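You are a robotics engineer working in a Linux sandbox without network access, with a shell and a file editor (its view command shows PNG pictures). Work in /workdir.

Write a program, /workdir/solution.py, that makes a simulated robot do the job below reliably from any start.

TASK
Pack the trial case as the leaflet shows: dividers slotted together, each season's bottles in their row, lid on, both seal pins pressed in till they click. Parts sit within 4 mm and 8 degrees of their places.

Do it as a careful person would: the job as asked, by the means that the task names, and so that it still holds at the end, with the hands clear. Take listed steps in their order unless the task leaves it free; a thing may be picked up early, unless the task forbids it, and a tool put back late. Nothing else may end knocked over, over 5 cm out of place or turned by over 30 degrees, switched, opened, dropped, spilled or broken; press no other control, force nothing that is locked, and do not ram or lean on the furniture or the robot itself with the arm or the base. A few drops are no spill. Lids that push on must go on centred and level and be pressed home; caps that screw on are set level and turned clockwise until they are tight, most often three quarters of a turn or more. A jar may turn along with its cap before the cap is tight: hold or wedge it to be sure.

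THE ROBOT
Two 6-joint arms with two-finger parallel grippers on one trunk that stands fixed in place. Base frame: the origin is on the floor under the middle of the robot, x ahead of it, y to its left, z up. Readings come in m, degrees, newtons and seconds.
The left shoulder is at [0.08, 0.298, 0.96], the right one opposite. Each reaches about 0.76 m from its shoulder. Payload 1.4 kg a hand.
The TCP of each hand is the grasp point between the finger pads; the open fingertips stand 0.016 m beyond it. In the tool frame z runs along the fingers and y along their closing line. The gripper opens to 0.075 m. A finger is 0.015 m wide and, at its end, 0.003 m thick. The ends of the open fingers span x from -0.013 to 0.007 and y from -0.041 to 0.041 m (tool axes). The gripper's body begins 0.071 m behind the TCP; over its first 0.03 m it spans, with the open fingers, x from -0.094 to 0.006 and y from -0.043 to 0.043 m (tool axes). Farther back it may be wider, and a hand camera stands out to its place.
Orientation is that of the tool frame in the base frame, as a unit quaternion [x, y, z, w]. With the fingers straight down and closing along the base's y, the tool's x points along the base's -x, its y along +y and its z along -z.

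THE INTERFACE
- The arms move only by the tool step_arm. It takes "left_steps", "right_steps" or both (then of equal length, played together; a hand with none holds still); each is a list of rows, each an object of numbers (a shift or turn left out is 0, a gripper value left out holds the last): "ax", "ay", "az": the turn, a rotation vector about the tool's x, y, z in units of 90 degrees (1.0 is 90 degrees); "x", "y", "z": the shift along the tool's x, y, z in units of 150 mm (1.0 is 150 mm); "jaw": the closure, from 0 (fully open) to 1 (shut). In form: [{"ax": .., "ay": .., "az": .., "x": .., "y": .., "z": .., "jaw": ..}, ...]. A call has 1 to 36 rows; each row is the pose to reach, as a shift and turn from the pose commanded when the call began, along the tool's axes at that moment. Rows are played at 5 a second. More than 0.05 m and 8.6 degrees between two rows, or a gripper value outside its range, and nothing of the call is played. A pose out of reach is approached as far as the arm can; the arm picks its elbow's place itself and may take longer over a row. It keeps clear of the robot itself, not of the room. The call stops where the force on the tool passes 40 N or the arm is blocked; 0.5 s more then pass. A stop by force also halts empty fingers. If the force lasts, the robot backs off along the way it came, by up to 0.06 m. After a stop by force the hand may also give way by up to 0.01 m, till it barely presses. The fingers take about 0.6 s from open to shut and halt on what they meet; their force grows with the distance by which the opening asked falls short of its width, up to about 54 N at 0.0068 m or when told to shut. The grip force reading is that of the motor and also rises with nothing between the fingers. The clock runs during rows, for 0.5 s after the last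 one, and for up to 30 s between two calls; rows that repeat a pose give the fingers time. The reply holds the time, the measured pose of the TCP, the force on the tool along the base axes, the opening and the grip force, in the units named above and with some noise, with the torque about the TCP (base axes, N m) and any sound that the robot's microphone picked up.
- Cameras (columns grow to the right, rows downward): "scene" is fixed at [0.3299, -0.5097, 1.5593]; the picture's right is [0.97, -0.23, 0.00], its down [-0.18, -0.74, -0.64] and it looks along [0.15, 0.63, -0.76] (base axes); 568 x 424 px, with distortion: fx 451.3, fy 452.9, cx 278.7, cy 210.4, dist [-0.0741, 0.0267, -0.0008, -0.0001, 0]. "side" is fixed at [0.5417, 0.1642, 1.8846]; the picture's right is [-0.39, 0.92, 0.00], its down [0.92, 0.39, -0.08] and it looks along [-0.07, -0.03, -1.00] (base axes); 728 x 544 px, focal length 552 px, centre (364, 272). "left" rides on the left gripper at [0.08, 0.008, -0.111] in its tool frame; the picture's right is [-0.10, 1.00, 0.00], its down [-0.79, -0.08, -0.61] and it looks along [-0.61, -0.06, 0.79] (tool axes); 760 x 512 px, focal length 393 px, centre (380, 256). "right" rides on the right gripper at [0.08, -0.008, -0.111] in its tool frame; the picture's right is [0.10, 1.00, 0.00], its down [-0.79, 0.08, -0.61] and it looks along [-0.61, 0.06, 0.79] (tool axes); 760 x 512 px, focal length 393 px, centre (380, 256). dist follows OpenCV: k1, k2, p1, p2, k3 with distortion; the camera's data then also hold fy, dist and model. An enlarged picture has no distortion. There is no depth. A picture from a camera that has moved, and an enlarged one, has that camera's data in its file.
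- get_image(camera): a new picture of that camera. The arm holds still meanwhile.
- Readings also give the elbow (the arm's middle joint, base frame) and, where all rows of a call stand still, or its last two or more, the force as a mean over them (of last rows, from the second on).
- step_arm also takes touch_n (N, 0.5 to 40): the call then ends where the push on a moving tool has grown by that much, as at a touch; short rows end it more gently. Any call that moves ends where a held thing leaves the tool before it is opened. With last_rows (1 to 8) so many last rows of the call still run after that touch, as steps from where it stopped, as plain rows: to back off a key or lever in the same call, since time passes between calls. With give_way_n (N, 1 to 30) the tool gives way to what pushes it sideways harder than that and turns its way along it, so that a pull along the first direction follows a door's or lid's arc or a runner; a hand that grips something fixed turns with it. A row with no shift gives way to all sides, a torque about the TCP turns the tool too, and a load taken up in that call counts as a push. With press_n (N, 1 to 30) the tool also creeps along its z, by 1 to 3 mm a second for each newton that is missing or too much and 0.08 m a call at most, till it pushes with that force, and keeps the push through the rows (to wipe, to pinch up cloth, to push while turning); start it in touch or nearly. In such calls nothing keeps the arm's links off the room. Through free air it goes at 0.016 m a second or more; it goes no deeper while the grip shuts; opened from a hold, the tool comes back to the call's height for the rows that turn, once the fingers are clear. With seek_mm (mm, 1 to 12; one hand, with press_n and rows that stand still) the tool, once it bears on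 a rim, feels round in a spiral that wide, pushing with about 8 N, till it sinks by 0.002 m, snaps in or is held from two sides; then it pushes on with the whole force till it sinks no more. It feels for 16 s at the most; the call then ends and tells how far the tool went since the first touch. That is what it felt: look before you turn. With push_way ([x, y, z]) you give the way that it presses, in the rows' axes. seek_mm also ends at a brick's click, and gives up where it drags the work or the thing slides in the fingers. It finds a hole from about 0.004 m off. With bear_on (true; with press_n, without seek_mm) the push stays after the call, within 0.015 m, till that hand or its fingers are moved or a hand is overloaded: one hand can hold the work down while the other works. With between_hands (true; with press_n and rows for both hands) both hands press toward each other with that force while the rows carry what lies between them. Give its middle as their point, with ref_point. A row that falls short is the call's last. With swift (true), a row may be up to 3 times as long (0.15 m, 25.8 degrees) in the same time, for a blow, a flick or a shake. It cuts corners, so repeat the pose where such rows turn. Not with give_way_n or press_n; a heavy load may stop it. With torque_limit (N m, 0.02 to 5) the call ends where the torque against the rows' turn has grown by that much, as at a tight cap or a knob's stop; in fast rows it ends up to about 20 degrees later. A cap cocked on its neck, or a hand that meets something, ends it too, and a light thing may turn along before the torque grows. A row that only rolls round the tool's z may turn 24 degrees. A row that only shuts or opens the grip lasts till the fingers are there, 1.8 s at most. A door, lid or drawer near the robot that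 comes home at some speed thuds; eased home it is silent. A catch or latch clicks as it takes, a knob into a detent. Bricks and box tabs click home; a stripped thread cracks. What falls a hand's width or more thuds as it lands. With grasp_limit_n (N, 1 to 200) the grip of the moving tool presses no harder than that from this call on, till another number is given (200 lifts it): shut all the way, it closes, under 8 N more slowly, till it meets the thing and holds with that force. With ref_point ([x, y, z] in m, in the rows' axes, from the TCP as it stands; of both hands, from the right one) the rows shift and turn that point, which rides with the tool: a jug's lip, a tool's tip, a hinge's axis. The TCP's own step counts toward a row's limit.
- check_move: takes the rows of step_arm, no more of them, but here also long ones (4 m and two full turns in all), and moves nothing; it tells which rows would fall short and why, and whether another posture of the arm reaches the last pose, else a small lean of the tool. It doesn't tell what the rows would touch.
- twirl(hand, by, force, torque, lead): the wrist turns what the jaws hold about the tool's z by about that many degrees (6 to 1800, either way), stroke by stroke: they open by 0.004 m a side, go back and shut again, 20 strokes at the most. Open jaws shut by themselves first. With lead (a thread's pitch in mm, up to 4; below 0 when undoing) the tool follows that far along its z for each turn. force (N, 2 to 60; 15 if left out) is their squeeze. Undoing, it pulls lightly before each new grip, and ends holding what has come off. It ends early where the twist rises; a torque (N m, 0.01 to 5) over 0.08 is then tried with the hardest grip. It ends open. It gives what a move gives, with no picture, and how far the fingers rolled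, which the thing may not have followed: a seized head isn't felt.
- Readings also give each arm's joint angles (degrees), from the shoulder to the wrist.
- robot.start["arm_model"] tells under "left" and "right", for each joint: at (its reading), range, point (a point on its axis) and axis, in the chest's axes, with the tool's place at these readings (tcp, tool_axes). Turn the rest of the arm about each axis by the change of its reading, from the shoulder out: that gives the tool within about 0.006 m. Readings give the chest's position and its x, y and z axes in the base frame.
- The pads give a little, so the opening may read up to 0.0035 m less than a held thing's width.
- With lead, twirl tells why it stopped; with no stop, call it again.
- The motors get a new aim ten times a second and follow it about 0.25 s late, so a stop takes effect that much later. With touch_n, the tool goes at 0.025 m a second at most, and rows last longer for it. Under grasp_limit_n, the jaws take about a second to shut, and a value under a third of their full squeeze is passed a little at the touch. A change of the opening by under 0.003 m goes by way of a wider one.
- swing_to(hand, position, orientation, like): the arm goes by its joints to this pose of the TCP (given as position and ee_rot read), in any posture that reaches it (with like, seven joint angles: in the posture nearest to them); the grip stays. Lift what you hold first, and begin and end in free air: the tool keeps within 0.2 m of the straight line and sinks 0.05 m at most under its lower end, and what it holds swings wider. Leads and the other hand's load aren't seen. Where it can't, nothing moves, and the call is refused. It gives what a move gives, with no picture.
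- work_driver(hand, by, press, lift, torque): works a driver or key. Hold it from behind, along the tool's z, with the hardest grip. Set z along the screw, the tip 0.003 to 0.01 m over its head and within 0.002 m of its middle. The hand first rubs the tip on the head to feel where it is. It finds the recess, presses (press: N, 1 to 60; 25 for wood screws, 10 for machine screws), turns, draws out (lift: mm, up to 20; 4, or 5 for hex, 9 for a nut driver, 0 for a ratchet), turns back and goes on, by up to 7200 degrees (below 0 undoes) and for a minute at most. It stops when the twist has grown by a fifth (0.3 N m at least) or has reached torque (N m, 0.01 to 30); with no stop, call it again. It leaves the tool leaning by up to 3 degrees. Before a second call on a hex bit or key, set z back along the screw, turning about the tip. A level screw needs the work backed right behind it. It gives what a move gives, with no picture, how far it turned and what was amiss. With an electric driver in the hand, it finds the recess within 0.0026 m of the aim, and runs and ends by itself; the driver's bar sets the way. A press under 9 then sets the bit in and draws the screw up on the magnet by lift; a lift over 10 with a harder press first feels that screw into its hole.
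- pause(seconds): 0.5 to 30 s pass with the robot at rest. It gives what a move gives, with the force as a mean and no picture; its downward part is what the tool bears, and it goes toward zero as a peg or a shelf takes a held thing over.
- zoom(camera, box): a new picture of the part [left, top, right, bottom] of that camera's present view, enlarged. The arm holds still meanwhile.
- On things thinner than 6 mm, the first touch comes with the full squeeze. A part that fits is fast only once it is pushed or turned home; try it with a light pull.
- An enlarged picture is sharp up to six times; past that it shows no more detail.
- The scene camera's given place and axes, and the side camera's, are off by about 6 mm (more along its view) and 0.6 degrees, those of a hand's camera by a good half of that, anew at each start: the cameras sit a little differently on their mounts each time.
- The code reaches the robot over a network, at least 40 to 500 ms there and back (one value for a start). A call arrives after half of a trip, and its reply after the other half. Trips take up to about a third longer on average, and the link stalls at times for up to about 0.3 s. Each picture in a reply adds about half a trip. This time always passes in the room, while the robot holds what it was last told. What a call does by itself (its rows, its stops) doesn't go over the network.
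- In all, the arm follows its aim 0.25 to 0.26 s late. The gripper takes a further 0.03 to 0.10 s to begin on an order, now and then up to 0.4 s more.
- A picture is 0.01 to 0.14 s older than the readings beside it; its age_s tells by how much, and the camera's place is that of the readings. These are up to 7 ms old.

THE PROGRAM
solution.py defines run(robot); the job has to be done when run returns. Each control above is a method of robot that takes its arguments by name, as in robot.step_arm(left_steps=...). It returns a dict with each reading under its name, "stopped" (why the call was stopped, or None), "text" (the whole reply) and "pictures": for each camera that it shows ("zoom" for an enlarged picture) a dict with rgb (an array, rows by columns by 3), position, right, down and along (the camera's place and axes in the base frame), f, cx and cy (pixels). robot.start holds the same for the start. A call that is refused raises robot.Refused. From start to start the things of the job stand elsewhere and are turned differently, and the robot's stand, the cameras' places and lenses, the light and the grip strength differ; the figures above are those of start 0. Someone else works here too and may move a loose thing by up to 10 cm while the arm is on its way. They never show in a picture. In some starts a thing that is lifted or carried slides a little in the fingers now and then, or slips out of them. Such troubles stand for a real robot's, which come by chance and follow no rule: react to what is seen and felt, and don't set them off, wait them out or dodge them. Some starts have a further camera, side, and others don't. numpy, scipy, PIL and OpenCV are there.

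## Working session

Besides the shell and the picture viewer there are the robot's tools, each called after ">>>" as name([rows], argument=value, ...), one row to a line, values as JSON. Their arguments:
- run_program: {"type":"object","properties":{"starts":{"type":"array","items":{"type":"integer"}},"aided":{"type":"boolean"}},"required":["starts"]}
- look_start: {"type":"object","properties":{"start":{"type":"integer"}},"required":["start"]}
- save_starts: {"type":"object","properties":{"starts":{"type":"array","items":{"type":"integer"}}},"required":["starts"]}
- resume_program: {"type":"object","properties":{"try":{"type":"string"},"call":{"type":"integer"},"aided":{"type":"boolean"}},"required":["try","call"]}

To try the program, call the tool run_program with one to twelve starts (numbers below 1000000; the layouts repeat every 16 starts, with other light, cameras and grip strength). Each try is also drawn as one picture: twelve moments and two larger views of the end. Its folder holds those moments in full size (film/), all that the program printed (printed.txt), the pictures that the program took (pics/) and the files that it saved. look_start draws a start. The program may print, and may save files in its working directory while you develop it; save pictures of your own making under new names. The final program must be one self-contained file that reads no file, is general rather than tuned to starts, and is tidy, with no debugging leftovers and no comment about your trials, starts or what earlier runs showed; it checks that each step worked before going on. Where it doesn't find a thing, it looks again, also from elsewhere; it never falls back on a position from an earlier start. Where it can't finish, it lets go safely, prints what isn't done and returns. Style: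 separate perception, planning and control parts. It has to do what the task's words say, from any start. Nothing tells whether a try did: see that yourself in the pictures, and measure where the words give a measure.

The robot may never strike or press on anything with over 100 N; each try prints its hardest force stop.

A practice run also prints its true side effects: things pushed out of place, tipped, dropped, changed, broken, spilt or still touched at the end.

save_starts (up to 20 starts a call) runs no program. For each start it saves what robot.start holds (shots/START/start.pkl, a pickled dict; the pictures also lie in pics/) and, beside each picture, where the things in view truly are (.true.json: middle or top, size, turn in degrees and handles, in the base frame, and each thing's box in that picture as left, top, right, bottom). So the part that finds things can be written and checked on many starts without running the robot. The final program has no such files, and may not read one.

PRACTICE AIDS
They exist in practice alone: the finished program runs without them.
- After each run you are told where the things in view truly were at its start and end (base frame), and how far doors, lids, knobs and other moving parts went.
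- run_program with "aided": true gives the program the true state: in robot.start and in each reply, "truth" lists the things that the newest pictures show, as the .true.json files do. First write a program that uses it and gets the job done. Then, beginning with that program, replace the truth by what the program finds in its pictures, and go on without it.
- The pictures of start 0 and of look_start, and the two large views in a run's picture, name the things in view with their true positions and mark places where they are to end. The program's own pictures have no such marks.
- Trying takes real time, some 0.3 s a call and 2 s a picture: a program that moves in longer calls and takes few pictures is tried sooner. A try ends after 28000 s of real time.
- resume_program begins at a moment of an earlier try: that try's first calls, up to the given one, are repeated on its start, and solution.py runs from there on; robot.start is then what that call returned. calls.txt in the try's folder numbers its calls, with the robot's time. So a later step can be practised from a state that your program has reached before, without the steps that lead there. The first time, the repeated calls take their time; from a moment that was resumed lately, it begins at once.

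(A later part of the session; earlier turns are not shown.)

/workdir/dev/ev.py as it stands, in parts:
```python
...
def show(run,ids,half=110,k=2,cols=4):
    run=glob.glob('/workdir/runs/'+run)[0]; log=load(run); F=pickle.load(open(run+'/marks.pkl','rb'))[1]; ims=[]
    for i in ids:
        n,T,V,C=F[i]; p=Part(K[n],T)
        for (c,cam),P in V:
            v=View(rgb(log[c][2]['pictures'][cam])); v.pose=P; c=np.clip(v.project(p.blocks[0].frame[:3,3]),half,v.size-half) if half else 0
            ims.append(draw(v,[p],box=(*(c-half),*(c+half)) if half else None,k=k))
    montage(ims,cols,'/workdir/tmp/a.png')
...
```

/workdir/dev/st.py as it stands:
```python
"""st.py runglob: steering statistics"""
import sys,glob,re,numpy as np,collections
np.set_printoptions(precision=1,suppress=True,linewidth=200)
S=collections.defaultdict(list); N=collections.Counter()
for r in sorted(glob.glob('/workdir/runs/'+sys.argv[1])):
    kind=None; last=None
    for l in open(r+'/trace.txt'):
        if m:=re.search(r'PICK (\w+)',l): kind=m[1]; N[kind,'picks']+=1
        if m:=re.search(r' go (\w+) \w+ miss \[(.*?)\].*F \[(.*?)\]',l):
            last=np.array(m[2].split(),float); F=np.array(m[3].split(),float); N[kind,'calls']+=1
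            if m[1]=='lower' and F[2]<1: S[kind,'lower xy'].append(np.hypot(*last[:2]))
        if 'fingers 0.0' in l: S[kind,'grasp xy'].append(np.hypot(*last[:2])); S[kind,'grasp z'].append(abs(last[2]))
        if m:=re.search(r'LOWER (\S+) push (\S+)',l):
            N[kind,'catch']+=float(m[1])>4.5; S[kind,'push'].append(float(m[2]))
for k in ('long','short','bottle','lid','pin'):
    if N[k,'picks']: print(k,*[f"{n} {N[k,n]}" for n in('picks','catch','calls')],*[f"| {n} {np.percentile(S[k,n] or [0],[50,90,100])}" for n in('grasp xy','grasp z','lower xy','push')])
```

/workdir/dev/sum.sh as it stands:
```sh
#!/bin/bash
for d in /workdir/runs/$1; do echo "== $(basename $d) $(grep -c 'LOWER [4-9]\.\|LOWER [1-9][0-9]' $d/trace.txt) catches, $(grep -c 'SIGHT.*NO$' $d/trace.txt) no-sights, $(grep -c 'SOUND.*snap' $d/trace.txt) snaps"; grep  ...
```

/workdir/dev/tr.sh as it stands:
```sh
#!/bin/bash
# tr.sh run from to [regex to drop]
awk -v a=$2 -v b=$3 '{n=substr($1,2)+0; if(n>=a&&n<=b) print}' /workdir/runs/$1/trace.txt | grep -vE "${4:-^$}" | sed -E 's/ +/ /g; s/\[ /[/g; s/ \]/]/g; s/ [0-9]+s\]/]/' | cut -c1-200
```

>>> run_program(starts=[7,11,44,45,47,37])

```text
start 7: the program ran to its end; ended at 1541 s after 796 calls; force stops 0; side effects: none; picture: runs/022_start7/film.png
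truly, at the start (base frame, m): long divider middle [0.393, 0.54, 0.774], turned -90.0 degrees; long divider middle [0.429, 0.54, 0.774], turned -90.0 degrees; short divider middle [0.285, 0.54, 0.774], turned -90.0 degrees; short divider middle [0.321, 0.54, 0.774], turned -90.0 degrees; short divider middle [0.357, 0.54, 0.774], turned -90.0 degrees; spring feed bottle middle [0.267, 0.14, 0.789], turned -21.0 degrees; spring feed bottle middle [0.572, 0.058, 0.789], turned 44.0 degrees; spring feed bottle middle [0.56, -0.027, 0.789], turned -130.0 degrees; summer feed bottle middle [0.326, -0.156, 0.789], turned 72.0 degrees; summer feed bottle middle [0.3, 0.028, 0.789], turned -1.0 degrees; summer feed bottle middle [0.389, 0.033, 0.789], turned 93.0 degrees; autumn feed bottle middle [0.267, -0.066, 0.789], turned 127.0 degrees; autumn feed bottle middle [0.4, -0.16, 0.789], turned 101.0 degrees; autumn feed bottle middle [0.557, -0.15, 0.789], turned 161.0 degrees; winter feed bottle middle [0.568, 0.204, 0.789], turned 76.0 degrees; winter feed bottle middle [0.488, 0.064, 0.789], turned -106.0 degrees
truly, at the end (base frame, m): long divider middle [0.454, 0.25, 0.772], turned 90.0 degrees; long divider middle [0.408, 0.25, 0.772], turned 90.0 degrees; short divider middle [0.431, 0.204, 0.772], turned -180.0 degrees; short divider middle [0.431, 0.25, 0.772], turned 180.0 degrees; short divider middle [0.431, 0.296, 0.772], turned -180.0 degrees; spring feed bottle middle [0.477, 0.319, 0.793], turned 39.0 degrees; spring feed bottle middle [0.432, 0.319, 0.793], turned 75.0 degrees; spring feed bottle middle [0.385, 0.318, 0.793], turned -99.0 degrees; summer feed bottle middle [0.386, 0.273, 0.793], turned -180.0 degrees; summer feed bottle middle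 [0.477, 0.272, 0.793], turned -16.0 degrees; summer feed bottle middle [0.43, 0.273, 0.793], turned 164.0 degrees; autumn feed bottle middle [0.477, 0.226, 0.793], turned 126.0 degrees; autumn feed bottle middle [0.432, 0.227, 0.793], turned -154.0 degrees; autumn feed bottle middle [0.386, 0.228, 0.793], turned -169.0 degrees; winter feed bottle middle [0.431, 0.18, 0.793], turned 136.0 degrees; winter feed bottle middle [0.477, 0.18, 0.793], turned -136.0 degrees
The case is packed and sealed.
mishaps 3

start 11: the program ran to its end; ended at 1624 s after 774 calls; force stops 0; side effects: none; picture: runs/022_start11/film.png
truly, at the start (base frame, m): long divider middle [0.493, 0.44, 0.774], turned -90.0 degrees; long divider middle [0.529, 0.44, 0.774], turned -90.0 degrees; short divider middle [0.385, 0.44, 0.774], turned -90.0 degrees; short divider middle [0.421, 0.44, 0.774], turned -90.0 degrees; short divider middle [0.457, 0.44, 0.774], turned -90.0 degrees; spring feed bottle middle [0.605, -0.363, 0.789], turned 12.0 degrees; spring feed bottle middle [0.492, -0.377, 0.789], turned 64.0 degrees; spring feed bottle middle [0.503, -0.043, 0.789], turned 36.0 degrees; summer feed bottle middle [0.721, -0.194, 0.789], turned -174.0 degrees; summer feed bottle middle [0.575, -0.186, 0.789], turned -76.0 degrees; summer feed bottle middle [0.43, -0.093, 0.789], turned 156.0 degrees; autumn feed bottle middle [0.402, -0.004, 0.789], turned -34.0 degrees; autumn feed bottle middle [0.443, -0.268, 0.789], turned 69.0 degrees; autumn feed bottle middle [0.697, 0.067, 0.789], turned 170.0 degrees; winter feed bottle middle [0.379, -0.178, 0.789], turned 119.0 degrees; winter feed bottle middle [0.503, -0.155, 0.789], turned -103.0 degrees
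truly, at the end (base frame, m): long divider middle [0.554, 0.15, 0.772], turned 90.0 degrees; long divider middle [0.508, 0.15, 0.772], turned 90.0 degrees; short divider middle [0.531, 0.104, 0.772], turned 180.0 degrees; short divider middle [0.532, 0.15, 0.772], turned 180.0 degrees; short divider middle [0.532, 0.195, 0.772], turned 180.0 degrees; spring feed bottle middle [0.484, 0.217, 0.793], turned 59.0 degrees; spring feed bottle middle [0.533, 0.217, 0.793], turned 155.0 degrees; spring feed bottle middle [0.578, 0.216, 0.793], turned 81.0 degrees; summer feed bottle middle [0.487, 0.174, 0.793], turned -129.0 degrees; summer feed bottle middle [0.533, 0.174, 0.793], turned -1.0 degrees; summer feed bottle middle [0.577, 0.173, 0.793], turned 142.0 degrees; autumn feed bottle middle [0.577, 0.125, 0.793], turned 10.0 degrees; autumn feed bottle middle [0.487, 0.129, 0.793], turned 114.0 degrees; autumn feed bottle middle [0.533, 0.125, 0.793], turned -160.0 degrees; winter feed bottle middle [0.577, 0.079, 0.793], turned 179.0 degrees; winter feed bottle middle [0.531, 0.082, 0.793], turned -73.0 degrees
The case is packed and sealed.
mishaps 0

start 44: the program ran to its end; ended at 1376 s after 654 calls; force stops 0; side effects: none; picture: runs/022_start44/film.png
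truly, at the start (base frame, m): long divider middle [0.443, 0.44, 0.774], turned -90.0 degrees; long divider middle [0.479, 0.44, 0.774], turned -90.0 degrees; short divider middle [0.335, 0.44, 0.774], turned -90.0 degrees; short divider middle [0.371, 0.44, 0.774], turned -90.0 degrees; short divider middle [0.407, 0.44, 0.774], turned -90.0 degrees; spring feed bottle middle [0.619, 0.131, 0.789], turned -31.0 degrees; spring feed bottle middle [0.582, -0.038, 0.789], turned 146.0 degrees; spring feed bottle middle [0.353, -0.026, 0.789], turned 47.0 degrees; summer feed bottle middle [0.462, -0.033, 0.789], turned -16.0 degrees; summer feed bottle middle [0.325, -0.118, 0.789], turned -100.0 degrees; summer feed bottle middle [0.366, -0.21, 0.789], turned -78.0 degrees; autumn feed bottle middle [0.277, -0.293, 0.789], turned -27.0 degrees; autumn feed bottle middle [0.515, -0.283, 0.789], turned 123.0 degrees; autumn feed bottle middle [0.283, 0.039, 0.789], turned 79.0 degrees; winter feed bottle middle [0.397, -0.116, 0.789], turned -16.0 degrees; winter feed bottle middle [0.428, -0.341, 0.789], turned -97.0 degrees
truly, at the end (base frame, m): long divider middle [0.504, 0.15, 0.772], turned 90.0 degrees; long divider middle [0.458, 0.15, 0.772], turned 90.0 degrees; short divider middle [0.481, 0.104, 0.772], turned -180.0 degrees; short divider middle [0.481, 0.15, 0.772], turned -180.0 degrees; short divider middle [0.481, 0.196, 0.772], turned -180.0 degrees; spring feed bottle middle [0.482, 0.219, 0.793], turned -46.0 degrees; spring feed bottle middle [0.436, 0.219, 0.793], turned 146.0 degrees; spring feed bottle middle [0.528, 0.218, 0.793], turned 93.0 degrees; summer feed bottle middle [0.481, 0.173, 0.793], turned 74.0 degrees; summer feed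 bottle middle [0.527, 0.173, 0.793], turned -115.0 degrees; summer feed bottle middle [0.435, 0.174, 0.793], turned -88.0 degrees; autumn feed bottle middle [0.437, 0.128, 0.793], turned -57.0 degrees; autumn feed bottle middle [0.482, 0.127, 0.793], turned 168.0 degrees; autumn feed bottle middle [0.527, 0.127, 0.793], turned 79.0 degrees; winter feed bottle middle [0.528, 0.081, 0.793], turned -31.0 degrees; winter feed bottle middle [0.483, 0.082, 0.793], turned -34.0 degrees
The case is packed and sealed.
mishaps 1

start 45: the program ran to its end; ended at 1164 s after 648 calls; force stops 0; side effects: none; picture: runs/022_start45/film.png
truly, at the start (base frame, m): long divider middle [0.493, 0.34, 0.774], turned -90.0 degrees; long divider middle [0.529, 0.34, 0.774], turned -90.0 degrees; short divider middle [0.385, 0.34, 0.774], turned -90.0 degrees; short divider middle [0.421, 0.34, 0.774], turned -90.0 degrees; short divider middle [0.457, 0.34, 0.774], turned -90.0 degrees; spring feed bottle middle [0.617, -0.131, 0.789], turned 126.0 degrees; spring feed bottle middle [0.449, -0.26, 0.789], turned -10.0 degrees; spring feed bottle middle [0.423, -0.127, 0.789], turned -101.0 degrees; summer feed bottle middle [0.53, -0.221, 0.789], turned -77.0 degrees; summer feed bottle middle [0.372, -0.044, 0.789], turned 99.0 degrees; summer feed bottle middle [0.351, -0.16, 0.789], turned -121.0 degrees; autumn feed bottle middle [0.615, -0.401, 0.789], turned 39.0 degrees; autumn feed bottle middle [0.467, -0.431, 0.789], turned -6.0 degrees; autumn feed bottle middle [0.649, -0.26, 0.789], turned -71.0 degrees; winter feed bottle middle [0.371, -0.484, 0.789], turned 130.0 degrees; winter feed bottle middle [0.529, -0.142, 0.789], turned -55.0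 degrees
truly, at the end (base frame, m): long divider middle [0.554, 0.05, 0.772], turned 90.0 degrees; long divider middle [0.508, 0.049, 0.772], turned 90.0 degrees; short divider middle [0.531, 0.095, 0.772], turned 180.0 degrees; short divider middle [0.531, 0.049, 0.772], turned 180.0 degrees; short divider middle [0.531, 0.003, 0.772], turned -180.0 degrees; spring feed bottle middle [0.53, 0.12, 0.793], turned 142.0 degrees; spring feed bottle middle [0.487, 0.12, 0.793], turned 21.0 degrees; spring feed bottle middle [0.578, 0.117, 0.793], turned -70.0 degrees; summer feed bottle middle [0.487, 0.074, 0.793], turned -46.0 degrees; summer feed bottle middle [0.578, 0.071, 0.793], turned 145.0 degrees; summer feed bottle middle [0.532, 0.072, 0.793], turned -119.0 degrees; autumn feed bottle middle [0.533, 0.025, 0.793], turned 91.0 degrees; autumn feed bottle middle [0.578, 0.027, 0.793], turned 55.0 degrees; autumn feed bottle middle [0.486, 0.026, 0.793], turned -25.0 degrees; winter feed bottle middle [0.487, -0.018, 0.793], turned -154.0 degrees; winter feed bottle middle [0.578, -0.018, 0.793], turned -24.0 degrees
The case is packed and sealed.
mishaps 2

start 47: the program ran to its end; ended at 1307 s after 743 calls; force stops 0; side effects: none; picture: runs/022_start47/film.png
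truly, at the start (base frame, m): long divider middle [0.493, 0.44, 0.774], turned -90.0 degrees; long divider middle [0.529, 0.44, 0.774], turned -90.0 degrees; short divider middle [0.385, 0.44, 0.774], turned -90.0 degrees; short divider middle [0.421, 0.44, 0.774], turned -90.0 degrees; short divider middle [0.457, 0.44, 0.774], turned -90.0 degrees; spring feed bottle middle [0.427, -0.262, 0.789], turned 126.0 degrees; spring feed bottle middle [0.528, -0.186, 0.789], turned -76.0 degrees; spring feed bottle middle [0.718, -0.13, 0.789], turned -68.0 degrees; summer feed bottle middle [0.638, -0.214, 0.789], turned -82.0 degrees; summer feed bottle middle [0.708, 0.013, 0.789], turned 49.0 degrees; summer feed bottle middle [0.357, -0.381, 0.789], turned -30.0 degrees; autumn feed bottle middle [0.373, 0.015, 0.789], turned -128.0 degrees; autumn feed bottle middle [0.453, -0.379, 0.789], turned 139.0 degrees; autumn feed bottle middle [0.698, 0.165, 0.789], turned -91.0 degrees; winter feed bottle middle [0.643, -0.34, 0.789], turned -142.0 degrees; winter feed bottle middle [0.367, -0.084, 0.789], turned 158.0 degrees
truly, at the end (base frame, m): long divider middle [0.553, 0.15, 0.772], turned 90.0 degrees; long divider middle [0.507, 0.15, 0.772], turned 90.0 degrees; short divider middle [0.53, 0.104, 0.772], turned -180.0 degrees; short divider middle [0.53, 0.15, 0.772], turned 180.0 degrees; short divider middle [0.53, 0.196, 0.772], turned 180.0 degrees; spring feed bottle middle [0.575, 0.22, 0.793], turned 172.0 degrees; spring feed bottle middle [0.531, 0.218, 0.793], turned -15.0 degrees; spring feed bottle middle [0.484, 0.219, 0.793], turned -37.0 degrees; summer feed bottle middle [0.531, 0.174, 0.793], turned -51.0 degrees; summer feed bottle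 middle [0.485, 0.174, 0.793], turned 35.0 degrees; summer feed bottle middle [0.577, 0.173, 0.793], turned 61.0 degrees; autumn feed bottle middle [0.577, 0.126, 0.793], turned -83.0 degrees; autumn feed bottle middle [0.531, 0.128, 0.793], turned -160.0 degrees; autumn feed bottle middle [0.485, 0.128, 0.793], turned -91.0 degrees; winter feed bottle middle [0.485, 0.082, 0.793], turned -96.0 degrees; winter feed bottle middle [0.577, 0.08, 0.793], turned -157.0 degrees
The case is packed and sealed.
mishaps 0

start 37: the program ran to its end; ended at 1144 s after 642 calls; force stops 0; side effects: none; picture: runs/022_start37/film.png
truly, at the start (base frame, m): long divider middle [0.493, 0.44, 0.774], turned -90.0 degrees; long divider middle [0.529, 0.44, 0.774], turned -90.0 degrees; short divider middle [0.385, 0.44, 0.774], turned -90.0 degrees; short divider middle [0.421, 0.44, 0.774], turned -90.0 degrees; short divider middle [0.457, 0.44, 0.774], turned -90.0 degrees; spring feed bottle middle [0.639, -0.04, 0.789], turned 86.0 degrees; spring feed bottle middle [0.395, -0.045, 0.789], turned 79.0 degrees; spring feed bottle middle [0.396, 0.029, 0.789], turned -174.0 degrees; summer feed bottle middle [0.521, -0.023, 0.789], turned 87.0 degrees; summer feed bottle middle [0.384, 0.307, 0.789], turned -132.0 degrees; summer feed bottle middle [0.55, -0.099, 0.789], turned -25.0 degrees; autumn feed bottle middle [0.403, -0.285, 0.789], turned -25.0 degrees; autumn feed bottle middle [0.445, -0.124, 0.789], turned -53.0 degrees; autumn feed bottle middle [0.558, -0.192, 0.789], turned -122.0 degrees; winter feed bottle middle [0.701, 0.111, 0.789], turned 56.0 degrees; winter feed bottle middle [0.454, -0.363, 0.789], turned 6.0 degrees
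truly, at the end (base frame, m): long divider middle [0.554, 0.15, 0.772], turned 90.0 degrees; long divider middle [0.508, 0.15, 0.772], turned 90.0 degrees; short divider middle [0.531, 0.104, 0.772], turned 180.0 degrees; short divider middle [0.531, 0.15, 0.772], turned 180.0 degrees; short divider middle [0.531, 0.196, 0.772], turned 180.0 degrees; spring feed bottle middle [0.487, 0.221, 0.793], turned 116.0 degrees; spring feed bottle middle [0.533, 0.218, 0.793], turned 124.0 degrees; spring feed bottle middle [0.578, 0.218, 0.793], turned -143.0 degrees; summer feed bottle middle [0.533, 0.173, 0.793], turned 162.0 degrees; summer feed bottle middle [0.578, 0.171, 0.793], turned -132.0 degrees; summer feed bottle middle [0.487, 0.175, 0.793], turned -10.0 degrees; autumn feed bottle middle [0.487, 0.128, 0.793], turned 19.0 degrees; autumn feed bottle middle [0.578, 0.125, 0.793], turned -7.0 degrees; autumn feed bottle middle [0.533, 0.128, 0.793], turned -76.0 degrees; winter feed bottle middle [0.578, 0.08, 0.793], turned 71.0 degrees; winter feed bottle middle [0.531, 0.083, 0.793], turned 67.0 degrees
The case is packed and sealed.
mishaps 0
```

```bash
cd /workdir && cp -r src bak/src_022 && dev/sum.sh '022*' && cd dev && python st.py '022*'
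```

```text
== 022_start11 6 catches, 0 no-sights, 2 snaps
== 022_start37 2 catches, 0 no-sights, 2 snaps
== 022_start44 5 catches, 0 no-sights, 2 snaps
[442] SOUND thud
[442] MISHAP the bottle left the fingers
== 022_start45 0 catches, 0 no-sights, 2 snaps
[366] MISHAP the bottle left the fingers
== 022_start47 8 catches, 0 no-sights, 2 snaps
== 022_start7 6 catches, 5 no-sights, 2 snaps
[299] MISHAP the bottle left the fingers
[497] MISHAP the lid isn't where it was
[625] MISHAP the pin doesn't go in
long picks 12 catch 6 calls 193 | grasp xy [0.7 1.  1.1] | grasp z [0.5 1.6 1.8] | lower xy [0.5 0.9 1.1] | push [ 3.5 11.  14.1]
short picks 18 catch 0 calls 231 | grasp xy [0.7 1.  1.2] | grasp z [0.8 1.2 1.5] | lower xy [0.6 1.1 1.4] | push [3.2 4.3 4.6]
bottle picks 83 catch 1 calls 1053 | grasp xy [0.6 1.1 1.2] | grasp z [0.7 1.4 2.2] | lower xy [0.7 1.4 3.4] | push [2.8 4.7 5.9]
lid picks 7 catch 1 calls 92 | grasp xy [1.1 2.2 3.2] | grasp z [0.3 3.  4.9] | lower xy [0.6 1.  1.2] | push [3.7 4.9 5. ]
pin picks 25 catch 16 calls 365 | grasp xy [0.5 0.9 1.1] | grasp z [0.7 1.3 2.1] | lower xy [0.8 1.4 2.1] | push [3.9 5.3 6.2]
```

```bash
cd /workdir && dev/tr.sh 022_start7 490 800 " go |cam |MARK|colour|fingers|rock|press" | cut -c1-170; grep "outline lid" runs/022_start7/trace.txt
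```

```text
[490] LOWER -1.01 push 4.0
[495] fit 86 locate bottle [0.9 0.7 0.5 -0.9 0.7 0.] sup 0.83 n 53 at [-44.6 -66.8 4. -0.1 0.1 -44.8]
[495] fit 87 locate bottle [0.5 -0.9 0.9 1.1 -1.1 -0.] sup 0.84 n 74 at [-43.5 -67.1 4.9 1.4 -0.6 -44.9]
[495] SIGHT place bottle [-43.4 -66.8 4.4 1.2 -0.5 -44.9]
[495] PICK lid None left 3.57 [194.6 249.2 0.] h40 t40 -> [0. 0. 53.8] h-90 t40 
[497] fit 88 locate lid [-2.8 14. 6.6 0.4 -0.2 2.9] sup 0.15 n 159 at [191.7 263.4 6.6 -0.3 -0.7 178.2]
[497] fit 89 locate lid [27.8 -12.5 21.4 2.5 2.2 11.6] sup 0.45 n 169 at [221.3 238. 21.5 -3.5 3.6 -173.1]
[497] SIGHT grasp lid NO
[497] MISHAP the lid isn't where it was
[504] fit 90 find_among lid [2.1 -2.9 2. -3.5 0.5 1.3] sup 0.30 n 138 at [1.9 -4.6 55.8 -3.5 0.4 1.3]
[506] outline lid [564.6 535.1 740.] [0. 0. 0.9] [-0. -0. 0. 0. 0. 0.] sup 0.90 n 794
[506] PICK lid None left 2.5 [122. 291.3 0.] h61 t35 -> [0. 0. 53.8] h-90 t35 
[508] fit 91 locate lid [-0.6 0.2 1. 0.6 0.2 0.1] sup 0.96 n 159 at [121.2 291.8 1. 0.6 0.2 1.4]
[508] SIGHT grasp lid [121.3 291.6 0.9 0.4 0.1 1.4]
[516] fit 92 locate lid [0.5 0.1 5.2 -0.3 -0.2 -0.2] sup 0.92 n 261 at [-1.5 0.4 113.2 -0.8 0.8 -179.3]
[516] fit 93 locate lid [0.9 0.3 0.4 -0.1 -0.3 -0.] sup 0.89 n 130 at [-1.2 0.5 112.5 -0.7 0.3 -179.3]
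[516] SIGHT measure_hold lid [-1.3 0.5 112.8 -0.7 0.5 -179.3]
[523] LOWER 0.15 push 3.9
[528] fit 94 locate lid [0.5 -1.1 -1.1 0.5 0.6 0.2] sup 0.86 n 259 at [0. 0.2 53. -0.2 0.8 -179.9]
[528] fit 95 locate lid [-1.1 0.7 -0.1 -0.5 0.2 0.] sup 0.90 n 156 at [-1.2 0.7 53. -0.5 0.1 -179.9]
[528] SIGHT place lid [-0.6 0.3 53.1 -0.4 0.3 -180.]
[528] PICK pin orange left 1.18 [-74.2 -167.6 -0.] h-30 t5 -> [0. 122.1 47.5] h90 t5 
[532] fit 96 locate pin [-0.1 0.4 1. -0.1 0.5 0.] sup 0.94 n 80 at [-74.5 -167.2 1. -0.1 0.5 0.5]
[532] SIGHT grasp pin [-74.4 -167.2 0.9 -0.1 0.4 0.5]
[542] fit 97 locate pin [-1.1 -0.5 1.1 0.1 0.1 0.] sup 0.83 n 36 at [0.5 124.3 115.6 0.2 -0.1 -0.4]
[542] fit 98 locate pin [0. 0. -0.6 -0.3 -0. 0.] sup 0.89 n 40 at [0.2 124.2 116.2 0.3 0.2 -0.4]
[542] SIGHT measure_hold pin [0.3 124.1 116. 0.3 0.1 -0.4]
[550] LOWER 3.76 push 3.6
[555] fit 99 locate pin [-11. 0.7 -11. -0. -1.6 -0.] sup 0.33 n 13 at [0.2 133.5 63.5 1.7 -0.7 0.1]
[555] fit 100 locate pin [-14.2 -0.5 -8.7 1. -2.2 -0.] sup 0.32 n 17 at [1.9 137.2 61.6 2.3 -1.7 0.]
[555] SIGHT measure_hold pin NO
[560] fit 101 locate pin [-0.2 -0.2 0.5 0.1 0.1 -0.] sup 0.85 n 36 at [-2.1 123.2 109.9 0.2 0.6 0.1]
[560] fit 102 locate pin [-0.2 0.2 -0.7 -0.2 0. -0.] sup 0.89 n 40 at [-2.5 123.3 110.5 0.2 0.8 0.1]
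[560] SIGHT measure_hold pin [-2.3 123.2 110.3 0.2 0.7 0.1]
[568] LOWER 6.23 push 3.8
[575] LOWER 2.94 push 5.1
[580] fit 103 locate pin [-9.8 0.4 -9.6 0. -1.6 -0.] sup 0.41 n 12 at [-0.3 133.6 61.3 2.1 -1.1 0.1]
[580] fit 104 locate pin [-22. -4.2 -11.4 -4.1 12.9 0.9] sup 0.24 n 54 at [2.3 138.8 64.2 -12.4 3. -0.6]
[580] SIGHT measure_hold pin NO
[585] fit 105 locate pin [-0.7 -0. 0. 0.2 -0.4 -0.] sup 0.88 n 36 at [-0.7 123.1 114.5 0.6 0.3 -0.2]
[585] fit 106 locate pin [-0.3 0.5 -0.5 -0.2 -0. -0.] sup 0.90 n 43 at [-1.3 123.3 115. 0.6 0.5 -0.2]
[585] SIGHT measure_hold pin [-1. 123.1 114.8 0.6 0.4 -0.2]
[590] LOWER 10.36 push 5.7
[599] LOWER 3.43 push 5.2
[604] fit 107 locate pin [-11.7 0. -7.8 -0. -3.9 0.] sup 0.33 n 19 at [-0.6 137.6 60.2 3.8 -0.7 0.2]
[604] fit 108 locate pin [-16. -1.2 -2.5 -0.6 -12.9 0.] sup 0.53 n 35 at [0.3 146.4 56.3 12.8 -0.1 0.3]
[604] SIGHT measure_hold pin NO
[609] fit 109 locate pin [-0.3 -0.4 0.6 0.1 0.2 0.] sup 0.85 n 36 at [-2.5 123. 111.3 0.3 0.3 0.]
[609] fit 110 locate pin [-0. 0.2 -0.5 -0.2 -0. 0.] sup 0.90 n 45 at [-2.8 123. 111.8 0.3 0.5 0.]
[609] SIGHT measure_hold pin [-2.6 122.9 111.6 0.3 0.5 0.]
[619] LOWER 2.51 push 6.2
[624] fit 111 locate pin [-9.1 -0.2 -8.9 0. -2. 0.] sup 0.35 n 12 at [-0.5 133.5 60.1 2.5 -1.3 0.3]
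[624] fit 112 locate pin [-17.7 1.2 -8.1 -0.4 12.5 0.] sup 0.41 n 22 at [-2.1 135.2 59.8 -12. -1. 0.1]
[624] SIGHT measure_hold pin NO
[632] fit 113 locate pin [0.9 0.2 0.3 0.2 -0.2 -0.] sup 0.80 n 36 at [-151.1 -25.9 71.9 -0.2 0.3 -164.6]
[632] fit 114 locate pin [0.7 -0.2 -1.1 0.2 -0.2 -0.] sup 0.88 n 36 at [-151.5 -25.3 73. -0.3 0. -164.6]
[632] SIGHT measure_hold pin [-151.4 -25.4 72.7 -0.3 -0. -164.6]
[639] LOWER -0.19 push 5.7
[644] fit 115 locate pin [2.1 3. 3.5 0.4 0.8 -0.1] sup 0.35 n 26 at [-148.1 -24.7 2.2 -0.6 1.1 -165.1]
[644] fit 116 locate pin [0.7 -0.4 -0.1 -0.3 0.2 0.] sup 0.77 n 17 at [-150.8 -26.9 5.8 0.5 0.4 -165.2]
[644] SIGHT measure_hold pin [-150.7 -26.9 5.8 0.4 0.4 -165.2]
[651] fit 117 locate pin [0.5 -0.2 0.8 -0.8 0.1 -0.] sup 0.92 n 72 at [-150.2 -27.3 6.5 0.1 -0.7 -165.2]
[651] fit 118 locate pin [-0.7 -0.6 0.1 -0. 0.2 -0.] sup 0.68 n 72 at [-151. -27.9 6.5 -0.1 -0.7 -165.2]
[651] SIGHT place pin [-150.6 -27.5 6.4 -0.1 -0.7 -165.2]
[651] PICK pin orange left 2.17 [-150.6 -27.5 6.4] h-76 t0 -> [0. 122.1 47.5] h90 t0 
[654] fit 119 locate pin [0.3 0. 0.9 -0.1 -0.1 0.] sup 0.94 n 73 at [-150.3 -27.5 7.3 0.1 -0.8 -165.2]
[654] SIGHT grasp pin [-150.3 -27.5 7.2 0. -0.7 -165.2]
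[664] fit 120 locate pin [-0.6 -0.6 2.5 -0.9 -0.2 0.] sup 0.85 n 36 at [-0.7 124.6 113.1 0.8 1.1 0.1]
[664] fit 121 locate pin [0.3 -0. -0.9 -0.5 -0.2 -0.] sup 0.90 n 47 at [-1. 124.4 114.1 0.9 1.6 0.1]
[664] SIGHT measure_hold pin [-0.9 124.4 113.9 0.9 1.5 0.1]
[672] LOWER 6.08 push 3.1
[677] LOWER 6.84 push 3.2
[683] fit 122 locate pin [0.2 -0. 0.8 0.7 0.5 0.] sup 0.79 n 34 at [-1.4 122.9 110.5 -0.2 0.1 0.2]
[683] fit 123 locate pin [0.1 0.1 -0.8 -0.2 -0.2 -0.] sup 0.90 n 44 at [-1.6 122.8 111.3 0. 0.3 0.2]
[683] SIGHT measure_hold pin [-1.5 122.8 111.1 0. 0.3 0.2]
[693] LOWER 3.7 push 4.4
[698] fit 124 locate pin [-0.4 0.5 -0.4 0. 0.4 -0.] sup 0.71 n 12 at [0.7 122.1 51.7 -0.1 -0.1 -0.2]
[698] SIGHT measure_hold pin [0.8 122.1 51.7 -0.1 -0.1 -0.2]
[705] fit 125 locate pin [-0.6 -1.1 1.8 -0.2 -1.5 -0.] sup 0.91 n 53 at [0.8 120.9 53.6 -0.3 -1.6 -0.2]
[705] SIGHT place pin [0.8 121. 53.4 -0.3 -1.5 -0.2]
[705] PICK pin orange left 1.62 [0.8 121. 53.4] h89 t-0 -> [0. 122.1 47.5] h90 t0 
[708] fit 126 locate pin [-0.1 -0.2 0.8 0. -0.1 0.] sup 0.92 n 56 at [0.8 120.7 54.2 -0.2 -1.6 -0.2]
[708] SIGHT grasp pin [0.8 120.7 54.2 -0.2 -1.6 -0.2]
[715] SOUND snap
[720] fit 127 locate pin [1. -1.2 -0.2 0. 0.1 -0.] sup 0.89 n 41 at [1. 120.8 48.3 0. -1.6 0.1]
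[720] SIGHT seal pin [0.9 120.9 48.3 0. -1.7 0.1]
[720] PICK pin orange left 2.97 [157.8 66.3 -0.] h-30 t30 -> [-0. -122. 47.5] h75 t30 
[724] fit 128 locate pin [1.1 0.6 -1.2 -0. 0. -0.] sup 0.93 n 89 at [158.9 66.9 -1.2 -0. 0. 0.5]
[724] SIGHT grasp pin [158.9 66.9 -1.1 -0. 0. 0.5]
[734] fit 129 locate pin [0. -2. -0.1 0.1 0.7 0.1] sup 0.86 n 52 at [1.1 -120.5 111.7 -0.4 0.6 -14.9]
[734] fit 130 locate pin [0.4 0. 0.1 -0.1 -0.2 0.1] sup 0.84 n 38 at [0.8 -120.6 111.4 -0.1 0.7 -15.]
[734] SIGHT measure_hold pin [0.8 -120.5 111.6 -0.2 0.7 -15.]
[742] LOWER 5.74 push 3.3
[747] LOWER 5.86 push 3.7
[753] fit 131 locate pin [-0. -0.5 -0. 0.1 0.1 -0.] sup 0.81 n 52 at [-1.1 -120.9 107.4 0.5 0.8 -15.]
[753] fit 132 locate pin [0.3 0.1 0.2 -0.1 -0.2 0.] sup 0.85 n 35 at [-1.3 -120.9 107.1 0.7 0.8 -15.]
[753] SIGHT measure_hold pin [-1.2 -120.9 107.3 0.7 0.8 -15.]
[763] LOWER 2.51 push 5.2
[768] fit 133 locate pin [0.6 3.6 6.4 -0.4 4.9 0.] sup 0.46 n 56 at [-1.8 -120.7 44.3 -5.1 0.9 -15.2]
[768] fit 134 locate pin [8. -1.1 -0.4 0.1 0.1 0.1] sup 0.27 n 32 at [0.8 -129.4 46.6 -0.4 -0.2 -15.4]
[768] fit 135 locate pin [13.8 -1.1 13.6 -1.4 3.4 1.] sup 0.13 n 63 at [0.4 -128.6 31.5 -3.5 2. -15.5]
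[768] fit 136 locate pin [-0.2 0.4 1.4 0.4 0.4 -0.3] sup 0.67 n 13 at [1.7 -121.4 49.2 -0.7 -0.6 -15.3]
[768] SIGHT measure_hold pin [1.7 -121.4 49.2 -0.7 -0.6 -15.3]
[775] fit 137 locate pin [-1.6 -1.3 1.4 -0.6 -0.5 -0.] sup 0.93 n 75 at [0. -123. 50.7 -1.2 -1.2 -15.4]
[775] fit 138 locate pin [-0.4 -0.4 0.3 0. 0.1 -0.] sup 0.84 n 76 at [-0.3 -123.3 50.8 -1.2 -1.1 -15.4]
[775] SIGHT place pin [-0.1 -123.1 50.7 -1.2 -1.1 -15.4]
[775] PICK pin orange left 1.52 [-0.1 -123.1 50.7] h-91 t6 -> [-0. -122.1 47.5] h-90 t5 
[779] fit 139 locate pin [0.7 2.5 3. -0. -0.3 0.2] sup 0.93 n 62 at [0.7 -120.6 53.7 -1.2 -1.4 -15.2]
[779] SIGHT grasp pin [0.7 -120.6 53.6 -1.2 -1.3 -15.2]
[789] SOUND snap
[794] fit 140 locate pin [0.2 -0.3 0.1 0. 0. -0.] sup 0.81 n 21 at [0.9 -120.4 47.8 -1.3 1.9 179.6]
[794] SIGHT seal pin [0.9 -120.3 47.8 -1.3 1.9 179.6]
[796] real 2315.58 cpu 188.85
[52 118s] outline lid [636.8 492.5 740. ] [  0.    0.  174.8] [ 0. -0.  0.  0.  0. -0.] sup 0.72 n 841
[506 1073s] outline lid [564.6 535.1 740. ] [0.  0.  0.9] [-0. -0.  0.  0.  0.  0.] sup 0.90 n 794
```

```bash
cd /workdir && dev/tr.sh 022_start44 430 480 " go |cam |fit |MARK|rock|press" | cut -c1-170; cat dev/ev.py
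```

```text
[430] LOWER -0.5 push 2.9
[432] fingers 39.0 38.5 0.1
[435] SIGHT place bottle [2.5 -67.3 4.5 1. -0.6 -44.8]
[435] PICK bottle blue right 1.27 [133.1 -274.2 0.] h15 t40 -> [-46. -69. 4.2] h45 t40 
[437] SIGHT grasp bottle [133.2 -273.1 -1.5 -0.2 -0.5 0.2]
[440] fingers 0.0 24.7 55.1
[442] STOP stopped in row 12 (right hand): the held thing left the tool; the commanded pose is now the measured one
[442] SOUND thud
[442] MISHAP the bottle left the fingers
[450] colour blue[98 -216 20]
[450] PICK bottle blue right 5.63 [97.8 -216.4 20.] h-63 t0 -> [-240.1 -174.3 20.] h135 t0 ASIDE
[452] SIGHT grasp bottle [97.8 -214.7 19.9 -88.1 54.1 88.9]
[458] fingers 0.0 24.8 54.1
[463] SIGHT measure_hold bottle [-237. -175.9 123.6 79.9 32.9 36.5]
[470] LOWER 0.18 push 5.6
[472] fingers 39.0 38.9 0.1
[475] SIGHT place bottle [-241.5 -175.1 20.4 84.5 34.7 35.5]
[475] PICK bottle blue right 2.87 [-241.5 -175.1 20.4] h-45 t-39 -> [-46. -69. 4.2] h45 t50 
[477] SIGHT grasp bottle [-240.4 -174.4 20.5 84.3 34.2 35.1]
[480] fingers 0.0 24.8 54.3
"""ev.py runglob: errors of logged fits against truth (aided runs);  show(run,ids) draws fits"""
from ba import *
import sys,re
np.set_printoptions(precision=1,suppress=True,linewidth=220)
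K={k.name:k for k in (LEAFLET,RACK,LID,LONG,SHORT,BOTTLE,PIN,HOLDER,CASE)}
def errors(run):
    log=load(run); F=pickle.load(open(run+'/marks.pkl','rb'))[1]; s=int(run.split('start')[1].split('_')[0]); tr=open(run+'/trace.txt').read()
    for i,(n,T,V,C) in enumerate(F):
        if n not in('bottle','long divider','short divider'): continue
        m=carry(inverse(C)@T,[0,0,.049 if n=='bottle' else .028])+[*CASES[s%16],.74]
        q=min((np.array(q['centre']) for q in log[V[0][0][0]][2]['truth']),key=lambda c:norm(c-m))
        g=re.search(rf'fit {i} (\S+).*(sup \S+ n \d+)',tr); d=re.findall(r'PICK.*(left|right).*(h\S+ t\S+) ->.*(h\S+ t\S+)',tr[:g.start()])[-1]
        c=re.search(r'SIGHT (\S+)|MISHAP',tr[g.start():])[1]
        if c=='place': c='held' if re.findall(r'fingers (\S+)',tr[:g.start()])[-1]=='0.0' else 'check'
        yield i,n[:5],c,'own' if d[0]==V[0][0][1] else 'obs',d[1 if c=='grasp' else 2],(m-q)/MM,g[2]
def show(run,ids,half=110,k=2,cols=4):
    run=glob.glob('/workdir/runs/'+run)[0]; log=load(run); F=pickle.load(open(run+'/marks.pkl','rb'))[1]; ims=[]
    for i in ids:
        n,T,V,C=F[i]; p=Part(K[n],T)
        for (c,cam),P in V:
            v=View(rgb(log[c][2]['pictures'][cam])); v.pose=P; c=np.clip(v.project(p.blocks[0].frame[:3,3]),half,v.size-half) if half else 0
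            ims.append(draw(v,[p],box=(*(c-half),*(c+half)) if half else None,k=k))
    montage(ims,cols,'/workdir/tmp/a.png')
if __name__=='__main__':
    for run in sorted(glob.glob('/workdir/runs/'+sys.argv[1])):
        for e in errors(run):
            if len(sys.argv)<3 or e[2]==sys.argv[2]: print(*e)
def showcalls(run,a,b,kind='',**k):
    tr=open(glob.glob('/workdir/runs/'+run)[0]+'/trace.txt').read()
    ids=[int(m[2]) for m in re.finditer(r'\[(\d+) \d+s\] fit (\d+) locate '+kind,tr) if a<=int(m[1])<=b]; print(ids); show(run,ids,**k)
```

```bash
cd /workdir/dev && python -c "
from ev import *
show('022_start7',[99,100,133,134,136,124,125,139],half=0,k=0.5,cols=4)" && cat ../src/e_finding.py | sed -n 1,110p
```

```text
# ======================================================================================
# Perception: finding the things on the bench
# ======================================================================================

ON_BENCH = spread((8, 8, 0), (0, 0, 4))


def fit_part(part, views, doubt, screens=(), method=fit_edges, pivot=None, **options):
    """Fits a part to the views. The doubt is about the pivot frame, else about its middle. Gives its frame and the fit."""
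    if pivot is None:
        pivot = pose(part.middle)
    sights = [Sight(view, part.kind.shape, screens) for view in views]
    fit = method(sights, lambda twist: [inverse(view.pose) @ swung(part.frame, pivot, twist) for view in views],
                 doubt, **options)
    return swung(part.frame, pivot, fit.twist), fit


def locate(part, views, doubt, screens, pivot):
    """The part's frame from a search in one view after the other; None if it ought to show but doesn't."""
    seen, covariance, missed = part, doubt @ doubt.T, False
    for view in views:
        if extent(seen, view, screens) < 12:
            continue
        carried = twist_map(view.eye, pivot)
        total = covariance + carried @ view.covariance @ carried.T + spread(0.5, 0.3) ** 2
        fit = fit_part(seen, [view], np.linalg.cholesky(total), screens, search_edges, pivot)[1]
        missed = fit.support < 0.62
        if not missed:
            gain = covariance @ inverse(total)
            seen = Part(part.kind, swung(seen.frame, pivot, gain @ fit.twist))
            covariance = covariance - gain @ (total - fit.covariance) @ gain.T
    return None if missed and seen is part else seen.frame


def extent(part, view, screens):
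    """How many points of the part's outline the view ought to show."""
    return len(Sight(view, part.kind.shape, screens).visible(inverse(view.pose) @ part.frame)[0])


def best_views(part, views, count, screens=()):
    """The views that show most of the part."""
    return sorted(views, key=lambda view: -extent(part, view, screens) * (view.f / norm(view.eye - part.frame[:3, 3])) ** 0.7)[:count]


def find_among(kind, frames, views, screens):
    """The best match for a thing that stands near one of the frames, and the fit."""
    parts = [Part(kind, frame) for frame in frames]
    matches = [fit_part(part, best_views(part, views, 3, screens), spread((2, 8, 2), 2), screens, search_edges)
               for part in parts]
    frame, fit = max(matches, key=lambda match: match[1].merit)
    return Part(kind, frame), fit


def find_by_outline(kind, views, yaws, screens=(), area=BENCH_AREA):
    """The best match for a large thing that stands on the bench clear of the screens, and the fit."""
    spots = grid(*area, 10 * MM, BENCH)
    for block in screens:
        spots = spots[block.distance(spots + 0.03 * EZ) > 0.06]
    tiles = np.unique(np.floor(spots / 0.17), axis=0, return_inverse=True)[1].ravel()
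    frames = pose(spots)[:, None] @ spins(yaws)
    score = np.zeros(frames.shape[:2])
    edge_maps = {view: EdgeMap(view) for view in views}
    for tile in tiles == np.unique(tiles)[:, None]:
        samples = frames[tile].mean(0)
        for view in best_views(Part(kind, samples[0]), views, 3, screens):
            tolerance = 6 * MM * view.f / norm(samples[0, :3, 3] - view.eye)
            for i, frame in enumerate(samples):
                outline = thinned(kind.shape.outline(carry(inverse(frame), view.eye)), 60)
                score[tile, i] += edge_maps[view].score(inverse(view.pose) @ frames[tile, i], *outline, tolerance)
    frames, score, matches = frames.reshape(-1, 4, 4), score.ravel(), []
    for _ in range(16):
        part = Part(kind, frames[np.argmax(score)])
        score[(norm(frames[:, :3, 3] - part.frame[:3, 3]) < 25 * MM) & (frames[:, :3, 0] @ part.frame[:3, 0] > 0.95)] = -np.inf
        part.frame, fit = fit_part(part, best_views(part, views, 3, screens), ON_BENCH, screens)
        matches.append((part, fit))
    part = max(matches, key=lambda match: match[1].merit)[0]
    part.frame, fit = fit_part(part, best_views(part, views, 3, screens), ON_BENCH, screens, search_edges)
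    return part, fit


def fit_camera(view, part, base, doubt, screens=(), method=fit_edges):
    """Fits the twist of `base`, the frame that carries the camera, to a part whose place is known."""
    mount = inverse(base) @ view.pose
    return method([Sight(view, part.kind.shape, screens)],
                  lambda twist: [inverse(nudged(base, twist) @ mount) @ part.frame], doubt)


def fit_mount(side, mount, views):
    """The camera's true pose on the gripper, from the fingers' contours in its views."""
    for view in views:
        view.hidden[:] = 0
    sights = [Sight(view, finger_shape(side, view.opening)) for view in views]
    fit = search_edges(sights, lambda twist: [inverse(nudged(mount, twist))] * len(sights), spread(3, 0.35))
    return nudged(mount, fit.twist)


TINTS = {"green": (85, 124, 0.32), "yellow": (40, 56, 0.5), "red": (-8, 17, 0.42), "blue": (204, 228, 0.4),
         "orange": (17.5, 27, 0.58)}  # least and greatest hue, least saturation
UNKNOWN = 255


class TintMap:
    """Which of the parts' colours each pixel of a view has, judged against the bench's beige."""

    def __init__(self, view):
        self.view = view
        pixels = view.project(grid(*BENCH_AREA, 10 * MM, BENCH))
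        bench = np.vstack([lookup(view.smooth, pixels[view.shows(pixels)]), (150, 140, 120)])
        white = np.median(bench[bench.min(1) >= np.percentile(bench.min(1), 55)], axis=0) / [1, 0.95, 0.85]
        hue, saturation, value = cv2.split(cv2.cvtColor((view.smooth / white).astype(np.float32), cv2.COLOR_RGB2HSV))
```

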